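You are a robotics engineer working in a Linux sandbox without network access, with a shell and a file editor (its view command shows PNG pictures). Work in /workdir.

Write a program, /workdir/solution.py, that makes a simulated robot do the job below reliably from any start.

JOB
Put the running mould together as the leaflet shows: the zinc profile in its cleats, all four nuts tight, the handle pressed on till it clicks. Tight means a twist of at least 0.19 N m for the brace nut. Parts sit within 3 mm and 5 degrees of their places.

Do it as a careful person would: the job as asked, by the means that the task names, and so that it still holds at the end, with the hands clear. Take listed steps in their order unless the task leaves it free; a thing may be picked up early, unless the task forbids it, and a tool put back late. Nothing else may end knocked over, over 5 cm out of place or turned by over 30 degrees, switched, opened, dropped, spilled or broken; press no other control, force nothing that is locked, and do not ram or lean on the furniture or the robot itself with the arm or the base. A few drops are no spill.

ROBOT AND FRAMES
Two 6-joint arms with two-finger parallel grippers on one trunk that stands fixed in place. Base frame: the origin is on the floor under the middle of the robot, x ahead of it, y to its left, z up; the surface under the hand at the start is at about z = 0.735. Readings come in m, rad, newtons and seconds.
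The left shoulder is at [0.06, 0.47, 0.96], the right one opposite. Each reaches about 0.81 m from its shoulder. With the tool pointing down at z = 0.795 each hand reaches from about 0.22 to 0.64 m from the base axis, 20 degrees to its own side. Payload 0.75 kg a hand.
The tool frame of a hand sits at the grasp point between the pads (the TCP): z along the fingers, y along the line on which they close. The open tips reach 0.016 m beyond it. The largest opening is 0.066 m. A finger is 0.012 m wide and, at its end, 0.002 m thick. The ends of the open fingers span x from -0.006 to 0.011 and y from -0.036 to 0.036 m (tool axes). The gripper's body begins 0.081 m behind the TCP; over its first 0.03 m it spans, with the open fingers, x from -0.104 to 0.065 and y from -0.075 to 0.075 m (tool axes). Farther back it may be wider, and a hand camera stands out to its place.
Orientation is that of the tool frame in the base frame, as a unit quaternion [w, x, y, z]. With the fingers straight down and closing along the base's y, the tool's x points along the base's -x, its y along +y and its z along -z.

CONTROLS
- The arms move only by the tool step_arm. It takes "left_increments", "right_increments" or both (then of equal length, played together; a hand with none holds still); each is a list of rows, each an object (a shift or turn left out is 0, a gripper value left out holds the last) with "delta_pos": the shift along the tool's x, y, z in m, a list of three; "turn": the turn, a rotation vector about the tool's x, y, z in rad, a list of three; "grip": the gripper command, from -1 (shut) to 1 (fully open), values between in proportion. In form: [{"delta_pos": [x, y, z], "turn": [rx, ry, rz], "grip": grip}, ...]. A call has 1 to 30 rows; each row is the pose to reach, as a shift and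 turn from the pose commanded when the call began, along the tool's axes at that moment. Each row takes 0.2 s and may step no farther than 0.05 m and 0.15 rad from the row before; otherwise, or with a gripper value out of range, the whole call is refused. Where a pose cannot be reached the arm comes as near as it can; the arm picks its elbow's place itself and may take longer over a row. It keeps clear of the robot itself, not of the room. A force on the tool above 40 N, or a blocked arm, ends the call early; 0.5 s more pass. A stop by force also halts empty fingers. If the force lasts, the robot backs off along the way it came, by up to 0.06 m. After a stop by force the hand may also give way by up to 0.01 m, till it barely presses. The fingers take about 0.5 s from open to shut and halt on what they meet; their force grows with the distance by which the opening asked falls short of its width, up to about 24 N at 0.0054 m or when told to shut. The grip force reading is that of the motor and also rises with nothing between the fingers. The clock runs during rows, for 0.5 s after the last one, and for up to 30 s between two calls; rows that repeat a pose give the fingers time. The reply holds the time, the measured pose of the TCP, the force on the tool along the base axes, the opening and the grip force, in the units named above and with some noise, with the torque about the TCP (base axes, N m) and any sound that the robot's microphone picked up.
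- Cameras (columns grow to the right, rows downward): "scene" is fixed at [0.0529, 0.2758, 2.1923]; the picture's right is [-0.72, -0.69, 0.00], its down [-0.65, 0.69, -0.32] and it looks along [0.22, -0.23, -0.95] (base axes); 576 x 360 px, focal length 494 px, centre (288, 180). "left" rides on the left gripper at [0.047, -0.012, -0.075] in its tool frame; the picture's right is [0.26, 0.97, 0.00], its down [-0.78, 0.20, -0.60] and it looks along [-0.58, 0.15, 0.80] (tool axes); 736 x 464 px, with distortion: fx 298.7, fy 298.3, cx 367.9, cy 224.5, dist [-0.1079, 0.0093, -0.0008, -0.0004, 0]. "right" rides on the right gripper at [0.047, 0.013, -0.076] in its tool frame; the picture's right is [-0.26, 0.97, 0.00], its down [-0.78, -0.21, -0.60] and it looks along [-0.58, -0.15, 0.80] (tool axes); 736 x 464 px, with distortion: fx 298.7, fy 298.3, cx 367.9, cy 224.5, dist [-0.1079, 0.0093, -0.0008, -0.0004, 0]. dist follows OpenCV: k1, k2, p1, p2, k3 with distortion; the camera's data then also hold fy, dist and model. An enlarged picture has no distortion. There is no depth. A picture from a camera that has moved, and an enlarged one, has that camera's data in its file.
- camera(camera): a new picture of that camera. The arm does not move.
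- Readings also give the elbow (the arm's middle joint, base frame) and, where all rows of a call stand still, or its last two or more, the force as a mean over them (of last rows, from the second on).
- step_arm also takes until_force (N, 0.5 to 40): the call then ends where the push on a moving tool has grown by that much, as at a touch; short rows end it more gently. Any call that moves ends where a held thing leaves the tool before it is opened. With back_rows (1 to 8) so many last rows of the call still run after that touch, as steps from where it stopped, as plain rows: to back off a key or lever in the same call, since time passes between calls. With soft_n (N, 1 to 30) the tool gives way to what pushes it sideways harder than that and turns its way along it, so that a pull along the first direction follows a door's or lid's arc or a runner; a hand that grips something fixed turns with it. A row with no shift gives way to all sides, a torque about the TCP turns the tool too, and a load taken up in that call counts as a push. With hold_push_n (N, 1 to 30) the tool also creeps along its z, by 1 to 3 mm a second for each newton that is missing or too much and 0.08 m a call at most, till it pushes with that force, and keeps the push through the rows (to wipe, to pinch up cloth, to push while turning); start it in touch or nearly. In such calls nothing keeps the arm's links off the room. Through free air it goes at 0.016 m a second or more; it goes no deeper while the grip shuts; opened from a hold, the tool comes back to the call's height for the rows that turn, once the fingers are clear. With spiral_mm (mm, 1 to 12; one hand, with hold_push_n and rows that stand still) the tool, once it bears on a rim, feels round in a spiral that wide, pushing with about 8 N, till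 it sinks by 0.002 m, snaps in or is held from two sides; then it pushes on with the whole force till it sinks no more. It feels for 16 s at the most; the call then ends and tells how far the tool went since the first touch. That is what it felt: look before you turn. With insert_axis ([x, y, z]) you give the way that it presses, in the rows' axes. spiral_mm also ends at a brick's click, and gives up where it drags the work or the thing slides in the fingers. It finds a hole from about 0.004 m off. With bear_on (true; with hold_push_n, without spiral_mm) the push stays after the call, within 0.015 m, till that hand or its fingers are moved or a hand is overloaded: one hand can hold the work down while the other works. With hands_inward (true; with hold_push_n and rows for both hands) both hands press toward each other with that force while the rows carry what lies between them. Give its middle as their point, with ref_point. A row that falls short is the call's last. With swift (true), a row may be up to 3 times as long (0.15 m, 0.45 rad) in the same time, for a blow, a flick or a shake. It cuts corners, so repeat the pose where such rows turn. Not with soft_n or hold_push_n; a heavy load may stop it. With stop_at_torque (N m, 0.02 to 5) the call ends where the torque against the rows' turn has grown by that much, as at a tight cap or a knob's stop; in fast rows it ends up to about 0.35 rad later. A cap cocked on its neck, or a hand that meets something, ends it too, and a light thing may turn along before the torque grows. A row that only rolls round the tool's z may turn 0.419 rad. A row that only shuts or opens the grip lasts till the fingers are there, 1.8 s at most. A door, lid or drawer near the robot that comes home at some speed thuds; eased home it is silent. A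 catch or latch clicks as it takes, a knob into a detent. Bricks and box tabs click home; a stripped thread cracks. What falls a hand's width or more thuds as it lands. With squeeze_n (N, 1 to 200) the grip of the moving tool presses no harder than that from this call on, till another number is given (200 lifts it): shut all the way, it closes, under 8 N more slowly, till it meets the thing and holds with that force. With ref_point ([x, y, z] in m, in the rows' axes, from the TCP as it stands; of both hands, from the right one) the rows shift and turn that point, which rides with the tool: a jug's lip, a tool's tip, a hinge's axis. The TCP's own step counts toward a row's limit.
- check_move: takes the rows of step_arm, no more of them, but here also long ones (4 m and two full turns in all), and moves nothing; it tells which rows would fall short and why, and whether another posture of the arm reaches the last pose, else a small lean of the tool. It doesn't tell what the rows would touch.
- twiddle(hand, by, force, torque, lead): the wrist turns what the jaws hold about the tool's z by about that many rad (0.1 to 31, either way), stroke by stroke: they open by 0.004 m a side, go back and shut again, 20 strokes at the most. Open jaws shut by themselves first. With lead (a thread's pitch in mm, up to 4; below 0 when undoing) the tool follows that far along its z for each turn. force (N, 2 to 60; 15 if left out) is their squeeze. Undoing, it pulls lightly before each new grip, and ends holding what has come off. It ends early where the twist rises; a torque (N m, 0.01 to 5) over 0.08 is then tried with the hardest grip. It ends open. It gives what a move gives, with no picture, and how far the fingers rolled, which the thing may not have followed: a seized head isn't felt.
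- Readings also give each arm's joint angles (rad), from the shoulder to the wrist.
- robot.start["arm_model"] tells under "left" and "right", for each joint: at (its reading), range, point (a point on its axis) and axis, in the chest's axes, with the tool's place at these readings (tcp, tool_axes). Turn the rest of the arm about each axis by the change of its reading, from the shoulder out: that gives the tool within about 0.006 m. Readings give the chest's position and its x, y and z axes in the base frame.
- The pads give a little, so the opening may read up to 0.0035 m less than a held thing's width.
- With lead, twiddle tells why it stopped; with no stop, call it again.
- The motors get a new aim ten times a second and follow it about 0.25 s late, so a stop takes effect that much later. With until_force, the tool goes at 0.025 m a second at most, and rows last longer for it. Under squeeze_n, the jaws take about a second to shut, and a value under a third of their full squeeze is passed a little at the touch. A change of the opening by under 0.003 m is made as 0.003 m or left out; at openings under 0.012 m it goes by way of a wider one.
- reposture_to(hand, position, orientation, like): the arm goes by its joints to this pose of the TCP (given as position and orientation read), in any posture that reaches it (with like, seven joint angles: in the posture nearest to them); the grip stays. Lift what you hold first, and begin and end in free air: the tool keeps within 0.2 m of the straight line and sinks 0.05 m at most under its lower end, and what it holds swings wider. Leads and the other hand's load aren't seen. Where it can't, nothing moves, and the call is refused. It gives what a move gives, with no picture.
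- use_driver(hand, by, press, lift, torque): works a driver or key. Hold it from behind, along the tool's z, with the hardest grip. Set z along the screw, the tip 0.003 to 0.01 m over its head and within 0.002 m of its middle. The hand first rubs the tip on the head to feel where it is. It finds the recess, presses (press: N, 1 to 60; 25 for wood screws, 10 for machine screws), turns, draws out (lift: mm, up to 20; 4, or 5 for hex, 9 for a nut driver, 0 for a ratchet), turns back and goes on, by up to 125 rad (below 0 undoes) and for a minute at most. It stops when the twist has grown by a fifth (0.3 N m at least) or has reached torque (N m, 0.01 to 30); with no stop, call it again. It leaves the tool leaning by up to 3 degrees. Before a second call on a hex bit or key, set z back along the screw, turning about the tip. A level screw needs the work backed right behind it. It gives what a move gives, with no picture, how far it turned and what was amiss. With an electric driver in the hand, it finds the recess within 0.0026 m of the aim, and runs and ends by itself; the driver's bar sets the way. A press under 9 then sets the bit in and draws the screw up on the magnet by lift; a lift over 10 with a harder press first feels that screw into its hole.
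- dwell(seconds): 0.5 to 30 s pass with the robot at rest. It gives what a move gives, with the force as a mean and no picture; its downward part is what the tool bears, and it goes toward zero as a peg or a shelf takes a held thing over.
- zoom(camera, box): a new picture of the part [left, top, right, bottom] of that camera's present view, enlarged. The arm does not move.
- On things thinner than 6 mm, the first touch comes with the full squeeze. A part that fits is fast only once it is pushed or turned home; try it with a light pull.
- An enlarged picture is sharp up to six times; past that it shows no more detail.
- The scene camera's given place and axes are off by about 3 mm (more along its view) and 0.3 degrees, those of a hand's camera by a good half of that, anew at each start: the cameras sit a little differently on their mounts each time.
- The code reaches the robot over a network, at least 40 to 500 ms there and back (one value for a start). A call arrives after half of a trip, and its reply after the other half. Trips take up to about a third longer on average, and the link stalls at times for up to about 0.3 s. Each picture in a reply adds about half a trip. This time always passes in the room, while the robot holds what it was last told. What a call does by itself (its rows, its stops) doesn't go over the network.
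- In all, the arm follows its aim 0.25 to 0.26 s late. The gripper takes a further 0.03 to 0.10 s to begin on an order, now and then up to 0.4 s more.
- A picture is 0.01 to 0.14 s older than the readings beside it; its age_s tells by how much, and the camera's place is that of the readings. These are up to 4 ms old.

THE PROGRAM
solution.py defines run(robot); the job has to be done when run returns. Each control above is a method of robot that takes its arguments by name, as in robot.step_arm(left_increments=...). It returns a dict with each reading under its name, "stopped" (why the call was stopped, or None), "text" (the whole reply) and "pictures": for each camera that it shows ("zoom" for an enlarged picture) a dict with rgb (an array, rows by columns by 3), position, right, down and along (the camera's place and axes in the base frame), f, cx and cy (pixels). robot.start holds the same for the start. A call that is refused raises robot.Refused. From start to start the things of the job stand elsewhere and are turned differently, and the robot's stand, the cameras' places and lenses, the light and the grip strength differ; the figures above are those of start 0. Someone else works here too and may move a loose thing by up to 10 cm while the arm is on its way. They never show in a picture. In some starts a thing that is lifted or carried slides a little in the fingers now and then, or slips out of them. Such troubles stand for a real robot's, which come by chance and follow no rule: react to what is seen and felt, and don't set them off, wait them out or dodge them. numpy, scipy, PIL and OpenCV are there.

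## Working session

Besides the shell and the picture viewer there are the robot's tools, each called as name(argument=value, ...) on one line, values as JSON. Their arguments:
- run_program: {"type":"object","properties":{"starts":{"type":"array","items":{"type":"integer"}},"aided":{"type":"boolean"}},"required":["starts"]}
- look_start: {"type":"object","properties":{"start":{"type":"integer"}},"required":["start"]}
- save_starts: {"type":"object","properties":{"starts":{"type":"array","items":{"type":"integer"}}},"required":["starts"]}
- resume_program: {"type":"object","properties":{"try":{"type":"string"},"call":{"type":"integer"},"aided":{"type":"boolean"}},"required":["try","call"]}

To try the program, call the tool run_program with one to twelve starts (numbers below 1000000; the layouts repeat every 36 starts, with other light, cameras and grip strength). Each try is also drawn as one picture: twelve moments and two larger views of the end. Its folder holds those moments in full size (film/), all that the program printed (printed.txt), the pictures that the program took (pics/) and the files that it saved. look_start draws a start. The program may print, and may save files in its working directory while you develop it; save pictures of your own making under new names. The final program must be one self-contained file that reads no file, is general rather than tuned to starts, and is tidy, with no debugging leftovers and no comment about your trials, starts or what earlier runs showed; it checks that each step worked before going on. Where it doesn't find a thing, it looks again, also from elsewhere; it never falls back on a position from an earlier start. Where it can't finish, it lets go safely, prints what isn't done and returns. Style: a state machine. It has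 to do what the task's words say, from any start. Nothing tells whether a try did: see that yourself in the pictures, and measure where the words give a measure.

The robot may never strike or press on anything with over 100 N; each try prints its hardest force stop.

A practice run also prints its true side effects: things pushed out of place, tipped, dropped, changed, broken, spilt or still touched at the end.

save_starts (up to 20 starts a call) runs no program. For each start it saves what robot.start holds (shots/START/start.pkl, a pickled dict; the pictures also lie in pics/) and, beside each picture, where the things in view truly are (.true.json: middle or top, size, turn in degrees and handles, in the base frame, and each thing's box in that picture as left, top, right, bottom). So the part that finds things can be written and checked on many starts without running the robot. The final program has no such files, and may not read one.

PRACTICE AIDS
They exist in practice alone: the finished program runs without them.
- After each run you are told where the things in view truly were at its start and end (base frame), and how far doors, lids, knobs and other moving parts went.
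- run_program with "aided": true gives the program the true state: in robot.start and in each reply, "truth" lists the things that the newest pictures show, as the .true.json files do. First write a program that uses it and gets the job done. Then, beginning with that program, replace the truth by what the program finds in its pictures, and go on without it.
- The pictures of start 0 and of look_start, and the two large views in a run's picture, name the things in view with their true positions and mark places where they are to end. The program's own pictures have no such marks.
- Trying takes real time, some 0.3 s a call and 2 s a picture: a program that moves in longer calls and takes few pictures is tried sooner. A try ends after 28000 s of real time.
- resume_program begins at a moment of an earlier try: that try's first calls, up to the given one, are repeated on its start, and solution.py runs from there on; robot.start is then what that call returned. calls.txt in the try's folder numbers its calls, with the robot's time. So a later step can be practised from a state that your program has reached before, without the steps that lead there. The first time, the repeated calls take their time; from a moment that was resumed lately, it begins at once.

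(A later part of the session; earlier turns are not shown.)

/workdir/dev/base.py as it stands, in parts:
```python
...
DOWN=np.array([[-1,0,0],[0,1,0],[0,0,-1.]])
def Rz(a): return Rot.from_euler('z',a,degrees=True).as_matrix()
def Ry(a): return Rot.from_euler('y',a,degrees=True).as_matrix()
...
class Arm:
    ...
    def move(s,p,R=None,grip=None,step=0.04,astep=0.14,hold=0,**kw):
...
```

View /workdir/pics/leafA.png

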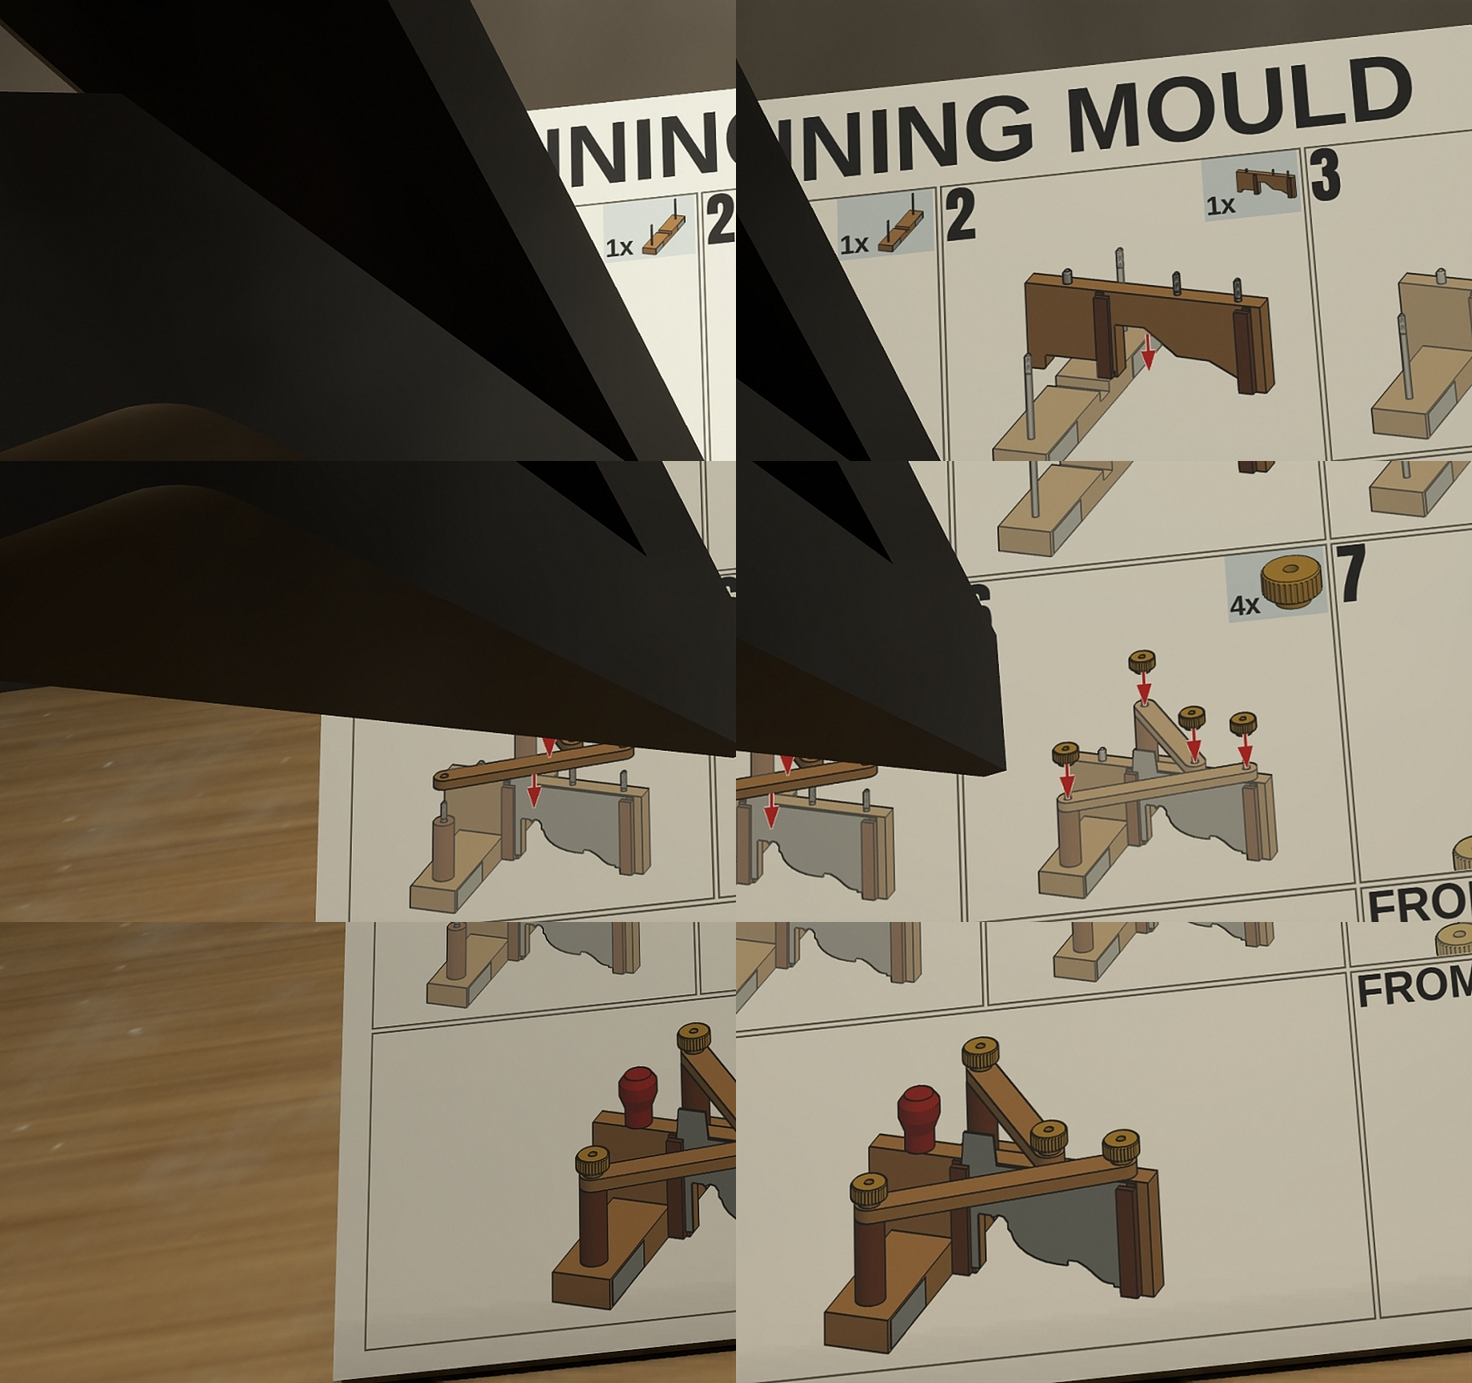

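View /workdir/pics/leafB.png

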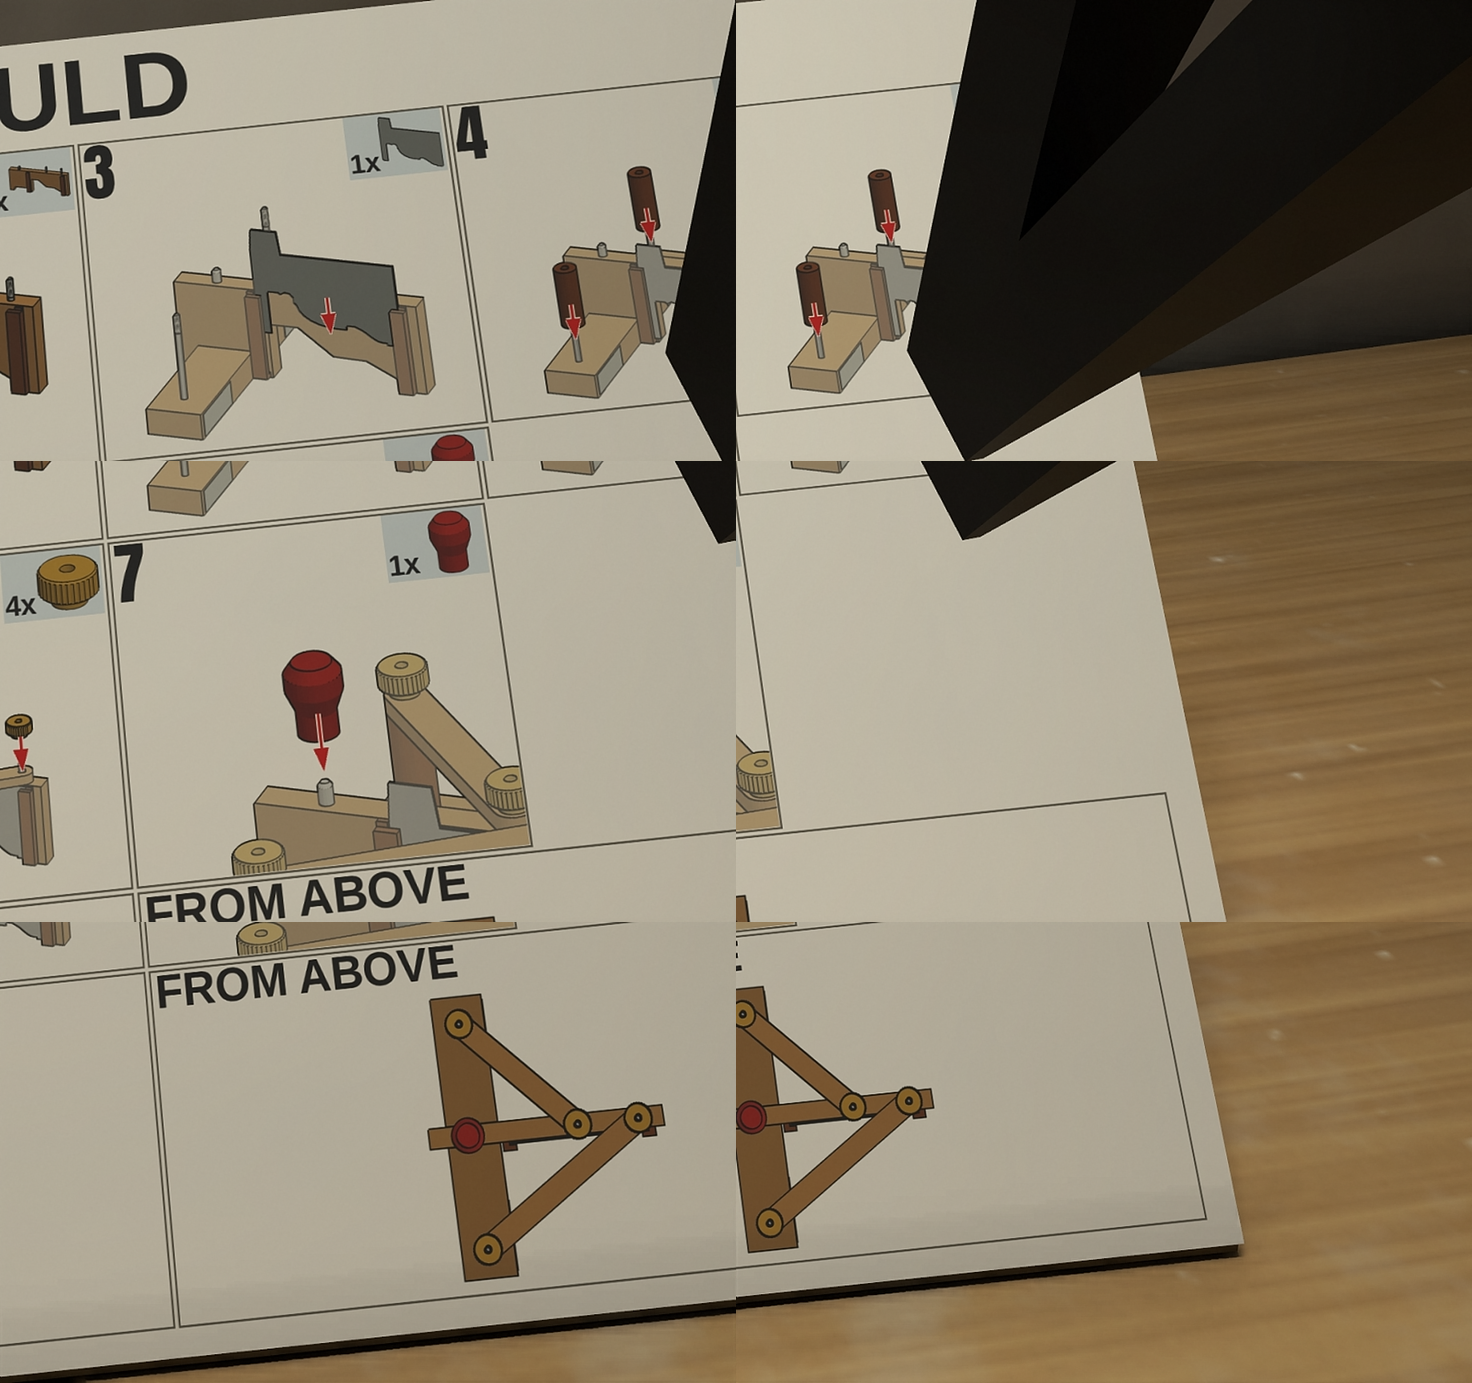

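```bash
cd /workdir; cat >> dev/base.py <<'E'
def proj(pic,P):
    d=np.array(P)-pic['position']
    x,y=d@pic['right']/(d@pic['along']),d@pic['down']/(d@pic['along'])
    if 'dist' in pic:
        k=pic['dist']; r2=x*x+y*y; s=1+k[0]*r2+k[1]*r2*r2; x,y=x*s,y*s
    return pic['f']*x+pic['cx'],pic['f']*y+pic['cy']
E
cat dev/base.py > solution.py; cat >> solution.py <<'E'
import pickle
LOG=[]
def view(robot,A,tgt,R,dist,zs=(2.2,)):
    # put target on a ray that is free of the fingers
    sg=1 if A.side=='right' else -1
    cam=np.array([0.047,0.013*sg,-0.076]); ray=np.array([-0.25,-0.065*sg,0.96]); ray/=np.linalg.norm(ray)
    p=np.array(tgt)-R@(cam+ray*dist)
    o=A.move(p,R,hold=1)
    print(A.side,p.round(3),o[A.side+'_position'],o['stopped'])
    o=robot.camera(camera=A.side); pic=o['pictures'][A.side]
    for z in zs:
        u,v=proj(pic,tgt); w,h=736/z/2,464/z/2; v=max(v,h)
        o2=robot.zoom(camera=A.side,box=[int(u-w),int(v-h),int(u+w),int(v+h)])
def run(robot):
    L=Arm(robot,'left'); R=Arm(robot,'right')
    L.move([0.3,0.4,1.05])
    view(robot,R,[0.486,-0.36,0.80],Ry(-25)@DOWN,0.27)
    view(robot,R,[0.486,-0.36,0.80],Ry(15)@DOWN,0.27)
    view(robot,R,[0.486,-0.36,0.80],Rz(180-60)@Ry(-15)@DOWN,0.27)
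    view(robot,R,[0.406,-0.335,0.80],Rz(90)@Ry(-10)@DOWN,0.25)
    view(robot,R,[0.406,-0.335,0.79],Ry(-30)@DOWN,0.22)
    view(robot,R,[0.358,-0.35,0.758],Rz(90)@Ry(10)@DOWN,0.25,(5,))
    view(robot,R,[0.491,-0.201,0.752],Rz(0)@Ry(-40)@DOWN,0.22,(6,))
    view(robot,R,[0.395,0.03,0.78],Rz(90)@Ry(-25)@DOWN,0.3,(2.2,5))
    view(robot,R,[0.395,0.03,0.78],Rz(90)@Ry(15)@DOWN,0.3,(2.2,5))
    R.move([0.35,-0.3,1.05],DOWN)
    view(robot,L,[0.395,0.03,0.78],Rz(-90)@Ry(-25)@DOWN,0.3,(2.2,5))
    view(robot,L,[0.465,0.26,0.76],Ry(15)@DOWN,0.25,(2.2,))
    view(robot,L,[0.465,0.26,0.76],Ry(-30)@DOWN,0.25,(2.2,))
    view(robot,L,[0.566,0.154,0.774],Ry(-30)@DOWN,0.2,(5,))
E
```

```text
(no output)
```

run_program(starts=[0], aided=true)

```text
start 0: the program ran to its end; ended at 56 s after 44 calls; force stops 0; side effects: none; picture: runs/006_start0/film.png
truly, at the start (base frame, m): stock middle [0.486, -0.36, 0.797], turned -90.0 degrees; zinc profile middle [0.406, -0.335, 0.795], turned -90.0 degrees; pillar middle [0.566, 0.154, 0.774], turned 8.0 degrees; long brace middle [0.495, 0.26, 0.757], turned -89.0 degrees; pillar middle [0.286, 0.266, 0.774], turned -19.0 degrees; short brace middle [0.435, 0.26, 0.757], turned -92.0 degrees; brace nut middle [0.335, 0.403, 0.752], turned 45.0 degrees; brace nut middle [0.435, 0.391, 0.752], turned -119.0 degrees; brace nut middle [0.491, -0.201, 0.752], turned -119.0 degrees; brace nut middle [0.231, -0.48, 0.752], turned 125.0 degrees; red handle middle [0.358, -0.35, 0.758], turned 2.0 degrees; slipper middle [0.395, 0.03, 0.797], turned -90.0 degrees; running mould work board middle [0.4, -0.04, 0.749], turned -90.0 degrees; leaflet middle [0.742, -0.078, 0.868], turned -93.0 degrees
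truly, at the end (base frame, m): stock middle [0.486, -0.36, 0.797], turned -90.0 degrees; zinc profile middle [0.406, -0.335, 0.795], turned -90.0 degrees; pillar middle [0.566, 0.154, 0.774], turned 8.0 degrees; long brace middle [0.495, 0.26, 0.757], turned -89.0 degrees; pillar middle [0.286, 0.266, 0.774], turned -19.0 degrees; short brace middle [0.435, 0.26, 0.757], turned -92.0 degrees; brace nut middle [0.335, 0.403, 0.752], turned 45.0 degrees; brace nut middle [0.435, 0.391, 0.752], turned -119.0 degrees; brace nut middle [0.491, -0.201, 0.752], turned -119.0 degrees; brace nut middle [0.231, -0.48, 0.752], turned 125.0 degrees; red handle middle [0.358, -0.35, 0.758], turned 2.0 degrees; slipper middle [0.395, 0.03, 0.797], turned -90.0 degrees; running mould work board middle [0.4, -0.04, 0.749], turned -90.0 degrees; leaflet middle [0.742, -0.078, 0.868], turned -93.0 degrees
right [ 0.389 -0.355  0.959] [0.3891, -0.3529, 0.9541] None
right [ 0.514 -0.355  0.984] [0.5132, -0.3546, 0.984] None
right [ 0.516 -0.421  0.973] [0.5167, -0.4192, 0.9653] None
right [ 0.403 -0.379  0.96 ] [0.4046, -0.3774, 0.9538] None
right [ 0.331 -0.334  0.904] [0.3334, -0.3321, 0.908] None
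right [ 0.355 -0.337  0.924] [0.3535, -0.3377, 0.9255] None
right [ 0.397 -0.2    0.851] [0.3969, -0.2008, 0.8537] None
right [ 0.388 -0.086  0.962] [0.3864, -0.0874, 0.9628] None
right [0.388 0.058 0.994] [0.3884, -0.005, 0.9806] None
left [0.388 0.146 0.962] [0.3873, 0.1488, 0.9632] None
left [0.492 0.257 0.924] [0.4918, 0.254, 0.9258] None
left [0.369 0.257 0.895] [0.3695, 0.2573, 0.8898] None
left [0.505 0.154 0.874] [0.5022, 0.1534, 0.8794] None
```

```bash
cd /workdir; ls runs/006_start0/pics | grep png | tr '\n' ' '; cat > mont.py <<'E'
import sys,cv2,numpy as np
# mont.py out cols scale rot files...
out=sys.argv[1]; cols=int(sys.argv[2]); sc=float(sys.argv[3]); rot=int(sys.argv[4]); fs=sys.argv[5:]
im=[]
for f in fs:
    i=cv2.imread(f)
    if rot: i=i[::-1,::-1].copy()
    i=(255*(i/255.)**0.75).astype(np.uint8)
    if sc!=1: i=cv2.resize(i,None,fx=sc,fy=sc,interpolation=cv2.INTER_AREA)
    cv2.putText(i,f.split('/')[-1][:-4],(3,14),0,0.5,(0,255,255),1); im.append(i)
H=max(i.shape[0] for i in im);W=max(i.shape[1] for i in im)
im=[cv2.copyMakeBorder(i,0,H-i.shape[0],0,W-i.shape[1],0) for i in im]
while len(im)%cols: im.append(np.zeros_like(im[0]))
cv2.imwrite(out,np.vstack([np.hstack(im[k:k+cols]) for k in range(0,len(im),cols)]))
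E
Z=($(ls runs/006_start0/pics/*zoom.png)); python3 mont.py pics/a.png 2 1 1 ${Z[@]:0:6}; python3 mont.py pics/b.png 2 1 1 ${Z[@]:6:6};python3 mont.py pics/c.png 2 1 1 ${Z[@]:12:6}
```

```text
000_left.png 000_right.png 000_scene.png 003_right.png 004_zoom.png 007_right.png 008_zoom.png 011_right.png 012_zoom.png 014_right.png 015_zoom.png 018_right.png 019_zoom.png 021_right.png 022_zoom.png 025_right.png 026_zoom.png 029_right.png 030_zoom.png 031_zoom.png 033_right.png 034_zoom.png 035_zoom.png 039_left.png 040_zoom.png 041_zoom.png 044_left.png 045_zoom.png 047_left.png 048_zoom.png 051_left.png 052_zoom.png 
```

View /workdir/pics/a.png

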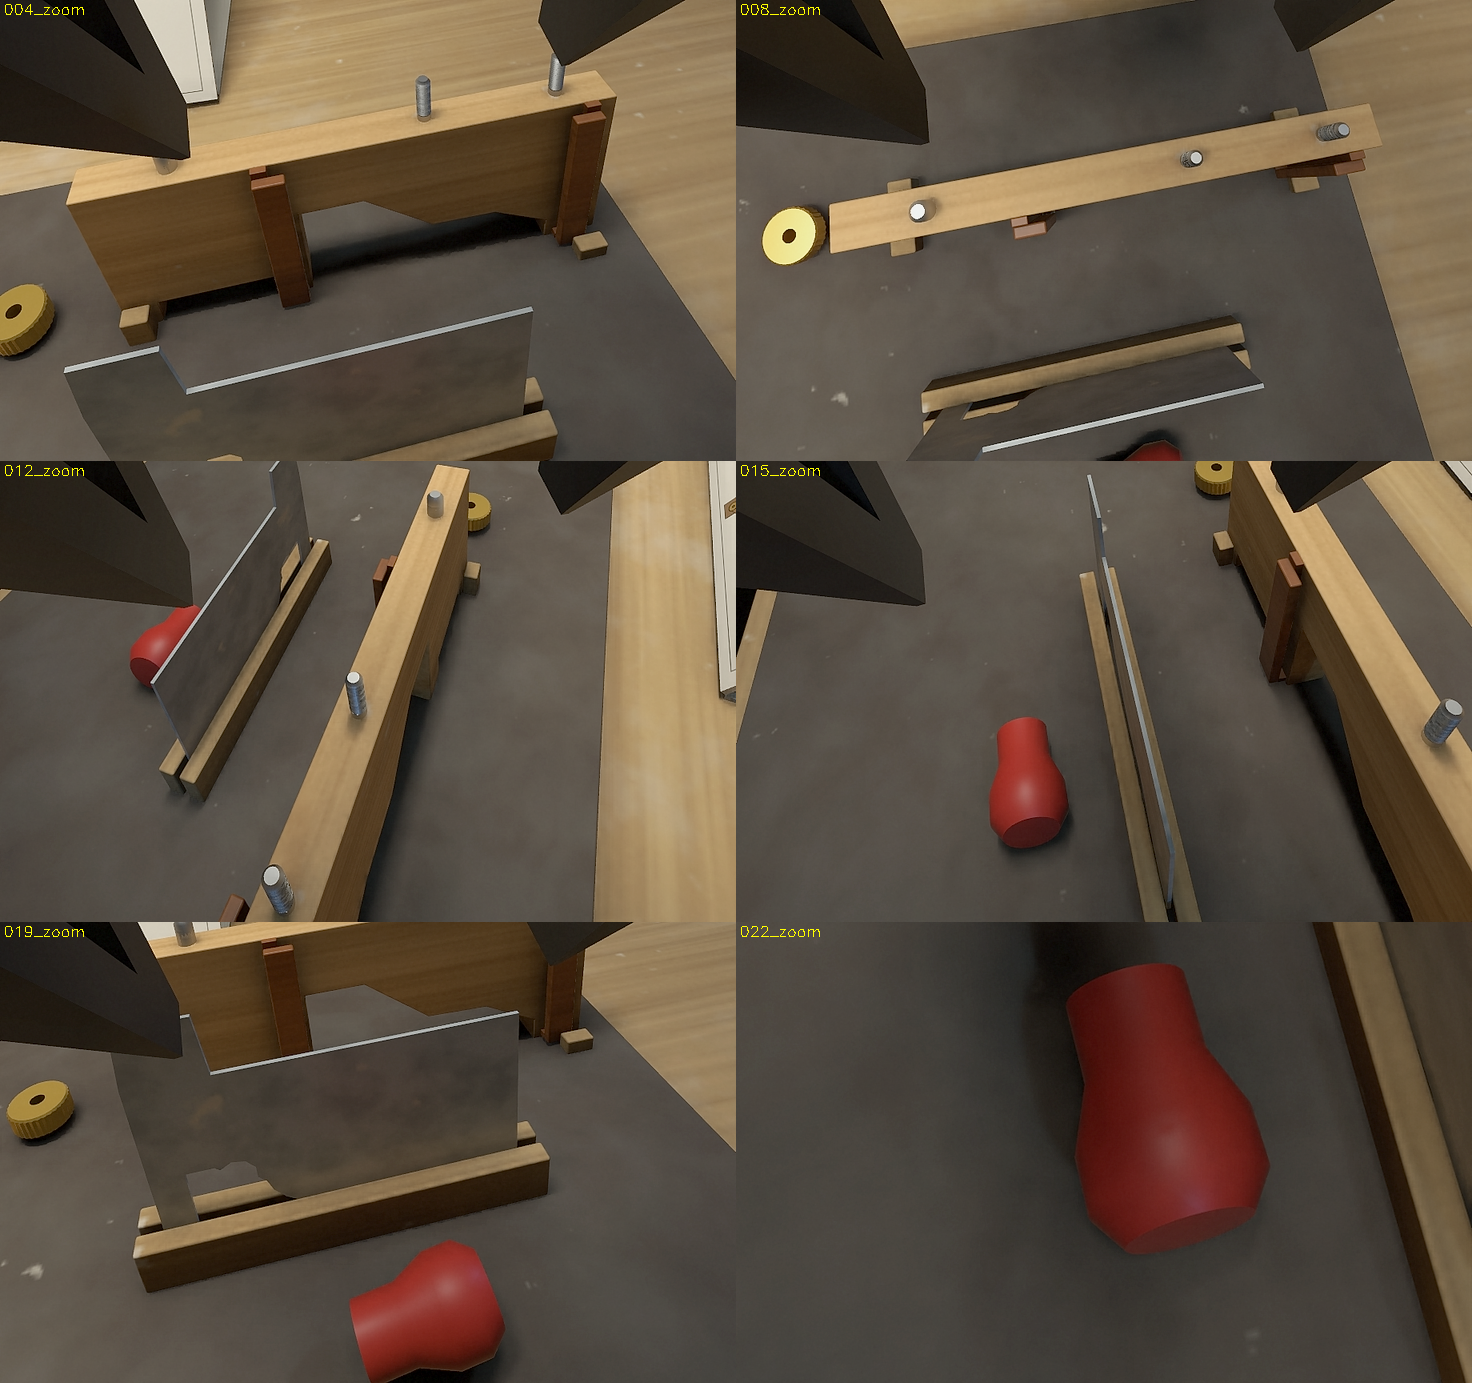

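View /workdir/pics/b.png

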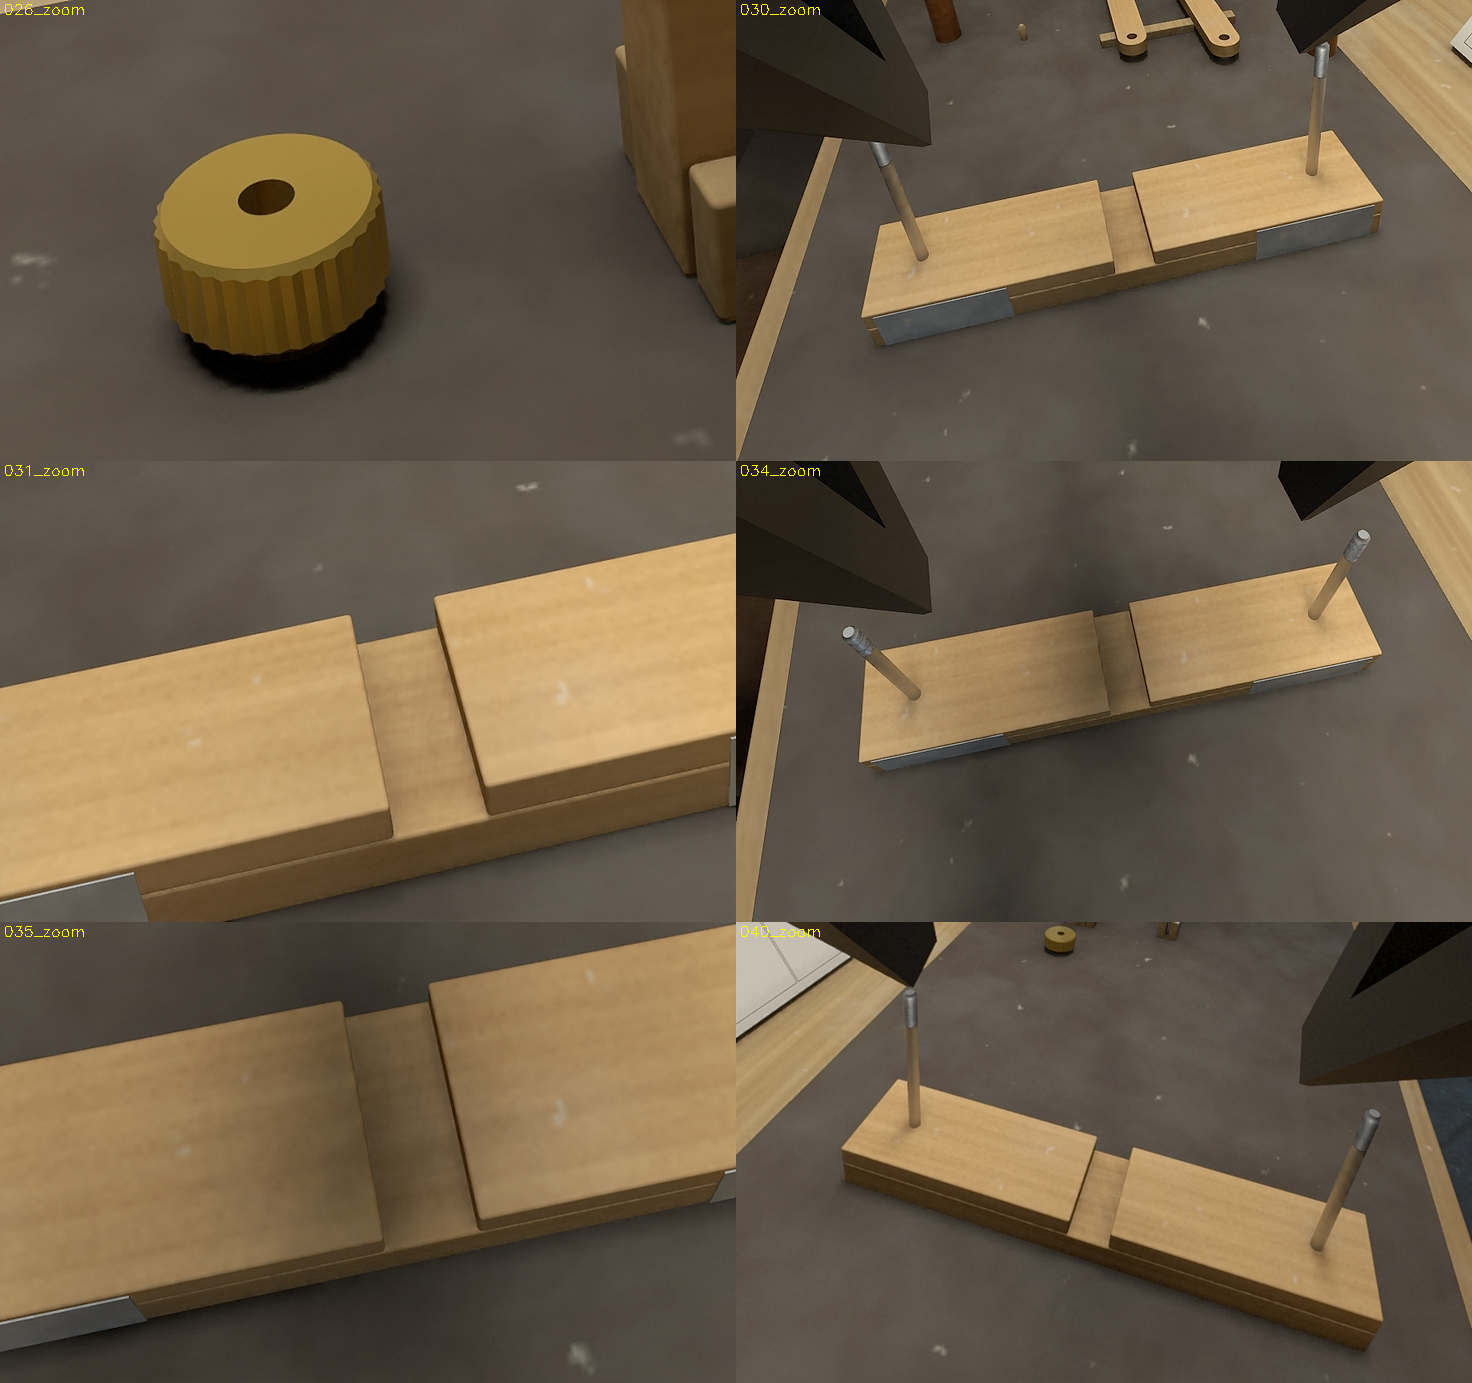

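View /workdir/pics/c.png

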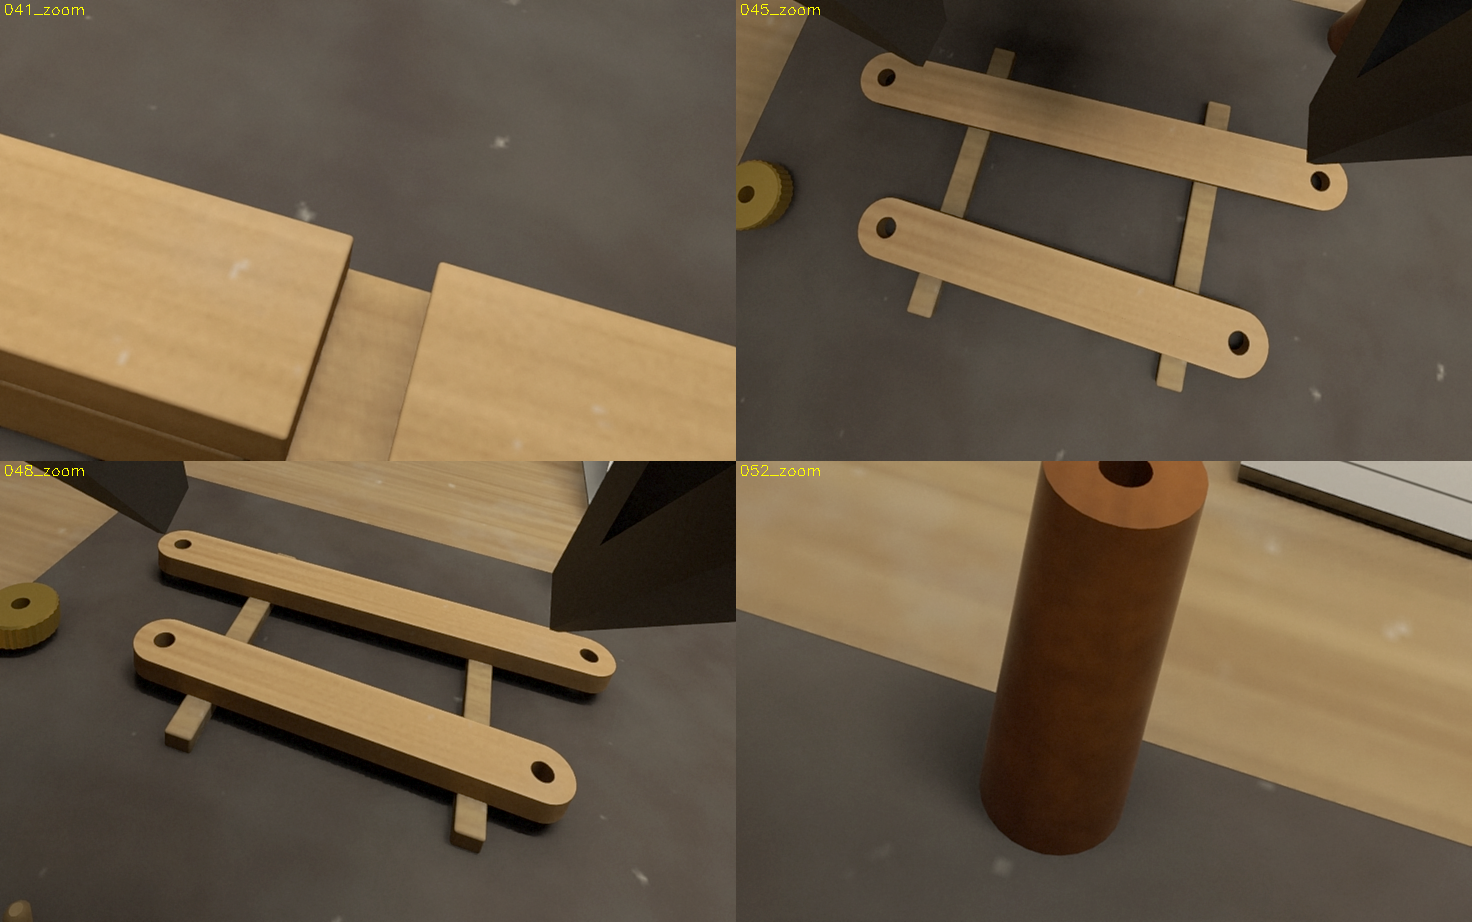

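```bash
cd /workdir; cat > dev/kin.py <<'E'
import numpy as np
from scipy.spatial.transform import Rotation as Rot
def q2R(q): return Rot.from_quat([q[1],q[2],q[3],q[0]]).as_matrix()
def R2q(R):
    q=Rot.from_matrix(R).as_quat(); return [float(q[3]),float(q[0]),float(q[1]),float(q[2])]
def rx(a): c,s=np.cos(a),np.sin(a); return np.array([[1,0,0],[0,c,-s],[0,s,c]])
def ry(a): c,s=np.cos(a),np.sin(a); return np.array([[c,0,s],[0,1,0],[-s,0,c]])
def rz(a): c,s=np.cos(a),np.sin(a); return np.array([[c,-s,0],[s,c,0],[0,0,1]])
def rv(R): return Rot.from_matrix(R).as_rotvec()
def ex(v): return Rot.from_rotvec(v).as_matrix()
D=np.pi/180
DOWN=np.diag([-1.,1,-1])
HAND=0.1997
def fk(side,q):
    s=1 if side=='right' else -1
    S=np.array([0.06,-0.47*s,0.96])
    R=rz(s*q[0])@ry(q[1]); e=S+R@[0.06,0,0.3]
    R=R@ry(q[2]); w=e+R@[0,0,0.3]
    R=R@rz(s*q[3])@ry(q[4])@rz(s*q[5])
    return w+R[:,2]*HAND,R
def ik(side,p,R):
    s=1 if side=='right' else -1
    w=p-R[:,2]*HAND-[0.06,-0.47*s,0.96]
    az=np.arctan2(w[1],w[0]); r=np.hypot(w[0],w[1]); d=np.linalg.norm(w)
    a=np.hypot(.06,.3); o=np.arctan2(.06,.3)
    c=(d*d-a*a-.09)/(2*a*.3)
    if abs(c)>1: return None
    b=np.arccos(c)
    q1=np.arctan2(r,w[2])-np.arctan2(.3*np.sin(b),a+.3*np.cos(b))-o; q2=b+o
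    M=(rz(az)@ry(q1+q2)).T@R
    q4=np.arccos(np.clip(M[2,2],-1,1)); q3=np.arctan2(M[1,2],M[0,2]); q5=np.arctan2(M[2,1],-M[2,0])
    return np.array([s*az,q1,q2,s*q3,q4,s*q5])
def j6(o,side): q=o[side+'_joint angles']; return np.array(q[:2]+q[3:])
E
cat > t.py <<'E'
import pickle,sys; sys.path.insert(0,'dev')
from kin import *
np.set_printoptions(precision=4,suppress=True,linewidth=150)
for n in range(0,40,4):
    s=pickle.load(open(f'shots/{n}/start.pkl','rb'))
    for side in ('left','right'):
        m=s['arm_model'][side]; q=np.array(m['at'][:2]+m['at'][3:])
        p,R=fk(side,q)
        print(n,side,(p-[0,0,.96]-m['tcp'])*1e3,rv(R.T@np.array(m['tool_axes']).T)/D,(p-s[side+'_position'])*1e3,ik(side,p,R)-q, s['pictures'][side]['f'],s['pictures'][side]['cx'],s['pictures'][side]['dist'][:2], R.T@(s['pictures'][side]['position']-p))
E
python3 t.py
```

```text
0 left [ 0.2028 -0.3475 -0.0694] [ 0.0057 -0.0525 -0.0432] [ 0.3028 -0.3475 -0.1694] [ 0.  0. -0. -0.  0.  0.] 298.7 367.9 [-0.1079  0.0093] [ 0.0477 -0.0122 -0.0764]
0 right [0.2201 0.2666 0.0615] [ 0.0058 -0.0454  0.0408] [ 0.5201  0.4666 -0.1385] [ 0. -0.  0. -0. -0. -0.] 298.7 367.9 [-0.1079  0.0093] [ 0.0472  0.0114 -0.0753]
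4 left [ 0.1905 -0.3198 -0.01  ] [-0.0022 -0.0483 -0.0495] [ 0.2905 -0.2198 -0.01  ] [ 0. -0.  0. -0.  0.  0.] 298.7 367.9 [-0.1079  0.0093] [ 0.0476 -0.0118 -0.0764]
4 right [ 0.1903  0.4312 -0.0797] [-0.0028 -0.0443  0.0459] [0.1903 0.3312 0.0203] [-0. -0. -0.  0.  0. -0.] 298.7 367.9 [-0.1079  0.0093] [ 0.0482  0.0115 -0.0756]
8 left [ 0.2049 -0.309  -0.1391] [ 0.0062 -0.0477 -0.0476] [ 0.1049 -0.409  -0.0391] [ 0. -0.  0.  0. -0.  0.] 298.7 367.9 [-0.1079  0.0093] [ 0.0471 -0.0125 -0.0764]
8 right [0.2309 0.3554 0.0127] [ 0.0042 -0.0465  0.0454] [0.1309 0.4554 0.1127] [ 0. -0. -0.  0.  0.  0.] 298.7 367.9 [-0.1079  0.0093] [ 0.0468  0.0128 -0.0756]
12 left [ 0.235  -0.3349 -0.045 ] [ 0.0076 -0.0485 -0.0514] [ 0.335  -0.1349  0.055 ] [-0.  0.  0.  0.  0. -0.] 298.7 367.9 [-0.1079  0.0093] [ 0.0473 -0.012  -0.0767]
12 right [ 0.2054  0.3148 -0.1635] [ 0.0054 -0.0489  0.041 ] [ 0.2054  0.6148 -0.3635] [ 0.  0. -0.  0.  0.  0.] 298.7 367.9 [-0.1079  0.0093] [ 0.0481  0.0127 -0.0757]
16 left [ 0.1707 -0.3136 -0.1331] [ 0.0045 -0.0449 -0.0461] [ 0.0707 -0.2136 -0.2331] [ 0. -0.  0.  0. -0.  0.] 298.7 367.9 [-0.1079  0.0093] [ 0.0477 -0.0125 -0.0766]
16 right [0.3231 0.333  0.0798] [ 0.0038 -0.0407  0.0414] [0.3231 0.333  0.1798] [ 0.  0.  0.  0. -0.  0.] 298.7 367.9 [-0.1079  0.0093] [ 0.0472  0.0113 -0.0757]
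20 left [ 0.3667 -0.1972  0.066 ] [-0.0001 -0.0393 -0.0507] [ 0.4667 -0.1972  0.066 ] [-0. -0. -0.  0.  0. -0.] 298.7 367.9 [-0.1079  0.0093] [ 0.0479 -0.0123 -0.0762]
20 right [ 0.0807  0.397  -0.165 ] [-0.0002 -0.0449  0.0491] [ 0.0807  0.397  -0.065 ] [ 0. -0.  0. -0.  0.  0.] 298.7 367.9 [-0.1079  0.0093] [ 0.0467  0.0111 -0.0755]
24 left [ 0.2983 -0.2509 -0.031 ] [ 0.0015 -0.0437 -0.0474] [ 0.0983 -0.2509 -0.031 ] [ 0.  0. -0. -0.  0.  0.] 298.7 367.9 [-0.1079  0.0093] [ 0.047  -0.012  -0.0762]
24 right [ 0.11    0.3227 -0.1242] [-0.0077 -0.0443  0.0398] [ 0.11    0.4227 -0.1242] [ 0. -0.  0.  0.  0.  0.] 298.7 367.9 [-0.1079  0.0093] [ 0.0478  0.0127 -0.0758]
28 left [ 0.3964 -0.1031 -0.018 ] [ 0.005  -0.0448 -0.0432] [ 0.2964  0.0969 -0.118 ] [-0.  0.  0.  0.  0. -0.] 298.7 367.9 [-0.1079  0.0093] [ 0.0472 -0.0127 -0.0763]
28 right [ 0.0754  0.2875 -0.2868] [ 0.0061 -0.045   0.0526] [ 0.0754  0.3875 -0.2868] [ 0.  0. -0.  0.  0.  0.] 298.7 367.9 [-0.1079  0.0093] [ 0.0469  0.0129 -0.0759]
32 left [ 0.2266 -0.3738 -0.049 ] [ 0.0034 -0.0474 -0.0415] [ 0.1266 -0.3738 -0.049 ] [ 0.  0. -0.  0.  0. -0.] 298.7 367.9 [-0.1079  0.0093] [ 0.047  -0.012  -0.0763]
32 right [0.0903 0.4362 0.0162] [ 0.0071 -0.0412  0.0502] [ 0.1903  0.4362 -0.0838] [ 0.  0.  0. -0. -0.  0.] 298.7 367.9 [-0.1079  0.0093] [ 0.0479  0.0128 -0.0756]
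36 left [ 0.1739 -0.3799 -0.0748] [ 0.0075 -0.0487 -0.0493] [ 0.1739 -0.1799 -0.1748] [-0. -0.  0.  0. -0.  0.] 298.7 367.9 [-0.1079  0.0093] [ 0.0472 -0.0118 -0.0766]
36 right [0.1324 0.3485 0.0067] [ 0.0018 -0.0496  0.0427] [0.2324 0.3485 0.0067] [ 0. -0.  0.  0. -0. -0.] 298.7 367.9 [-0.1079  0.0093] [ 0.0482  0.0122 -0.0755]
```

```bash
cd /workdir; cat > dev/arm0.py <<'E'
import pickle,time
LOG=[]
class Arm:
    def __init__(s,robot,side):
        s.r=robot; s.side=side
        s.p=np.array(robot.start[side+'_position']); s.R=q2R(robot.start[side+'_orientation']); s.o=robot.start
    def log(s,tag,o):
        s.o=o
        LOG.append(dict(tag=tag,side=s.side,cp=s.p.copy(),cR=s.R.copy(),o={k:v for k,v in o.items() if k not in('truth',)}))
    def sync(s,p,R):
        q=R2q(R)
        o=s.r.reposture_to(hand=s.side,position=[float(x) for x in p],orientation=q)
        s.p=np.array(p,float); s.R=R; s.log('sync',o); return o
    def rows(s,poses,grip=None,tag='',**kw):
        rows=[dict(delta_pos=(s.R.T@(p-s.p)).tolist(),turn=rv(s.R.T@R).tolist()) for p,R in poses]
        if grip is not None:
            for r in rows: r['grip']=grip
        o=s.r.step_arm(**{s.side+'_increments':rows},**kw)
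        s.p,s.R=poses[-1]; s.log(tag,o); return o
    def move(s,p,R=None,grip=None,step=0.04,astep=0.14,hold=0,tag='move',**kw):
        p=np.array(p,float); R=s.R if R is None else R
        d=p-s.p; w=rv(s.R.T@R)
        n=int(max(1,np.ceil(np.linalg.norm(d)/step),np.ceil(np.linalg.norm(w)/astep)))
        P=[(s.p+d*(i+1)/n,s.R@ex(w*(i+1)/n)) for i in range(n)]; P+=[P[-1]]*hold
        for k in range(0,len(P),30):
            o=s.rows(P[k:k+30],grip,tag,**kw)
            if o['stopped']: print('STOP',o['stopped']); break
        return o
    def pose(s): return np.array(s.o[s.side+'_position']),q2R(s.o[s.side+'_orientation'])
    def cam(s,tag='cam'):
        o=s.r.camera(camera=s.side); LOG.append(dict(tag=tag,side=s.side,cp=s.p.copy(),cR=s.R.copy(),o=s.o,pic=o['pictures'][s.side],truth=o.get('truth'))); return o['pictures'][s.side]
    def zoom(s,box,tag='zoom'):
        o=s.r.zoom(camera=s.side,box=[int(b) for b in box]); LOG.append(dict(tag=tag,side=s.side,cp=s.p.copy(),cR=s.R.copy(),o=s.o,pic=o['pictures']['zoom'],truth=o.get('truth'))); return o['pictures']['zoom']
def save(): pickle.dump(LOG,open('log.pkl','wb'))
def proj(pic,P):
    d=np.array(P)-pic['position']
    x,y=d@pic['right']/(d@pic['along']),d@pic['down']/(d@pic['along'])
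    if 'dist' in pic:
        k=pic['dist']; r2=x*x+y*y; s=1+k[0]*r2+k[1]*r2*r2; x,y=x*s,y*s
    return pic['f']*x+pic['cx'],pic['f']*y+pic['cy']
E
cat dev/kin.py dev/arm0.py > solution.py; cat >> solution.py <<'E'
np.set_printoptions(precision=4,suppress=True,linewidth=150)
def run(robot):
    t0=time.time()
    L=Arm(robot,'left'); R=Arm(robot,'right')
    print(robot.check_move(left_increments=[dict(delta_pos=[-1,0,0])])['text'])
    print(robot.check_move(left_increments=[dict(delta_pos=[-0.01,0,0])]))
    L.sync([0.3,0.4,1.05],DOWN)
    o=R.sync([0.40,-0.15,0.95],rz(0.6)@ry(-20*D)@DOWN); print(o['text'])
    q0=ik('right',R.p,R.R)
    for j in range(6):
        a=0.004 if j<3 else 0.008
        for k in [2,4,6,7,6,4,2,0,-2,-4,-6,-7,-6,-4,-2,0]:
            q=q0.copy(); q[j]+=a*k
            o=R.rows([fk('right',q)],tag=f'j{j}')
            print(j,k,(j6(o,'right')-q0),o['right_wrist_force'])
    R.move([0.3,-0.3,1.05],DOWN)
    print('t',time.time()-t0)
    L.move([0.34,0.11,0.95],rz(-0.9)@DOWN,grip=-1)
    L.move([0.32,0.085,0.775],step=0.03)
    for y in np.arange(0.075,0.035,-0.005):
        o=L.move([0.32,y,0.772],hold=2); print(y,o['left_position'],o['left_wrist_force'])
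    L.move([0.32,0.085,0.775]); L.move([0.32,0.085,0.9])
    save()
E
```

```text
(no output)
```

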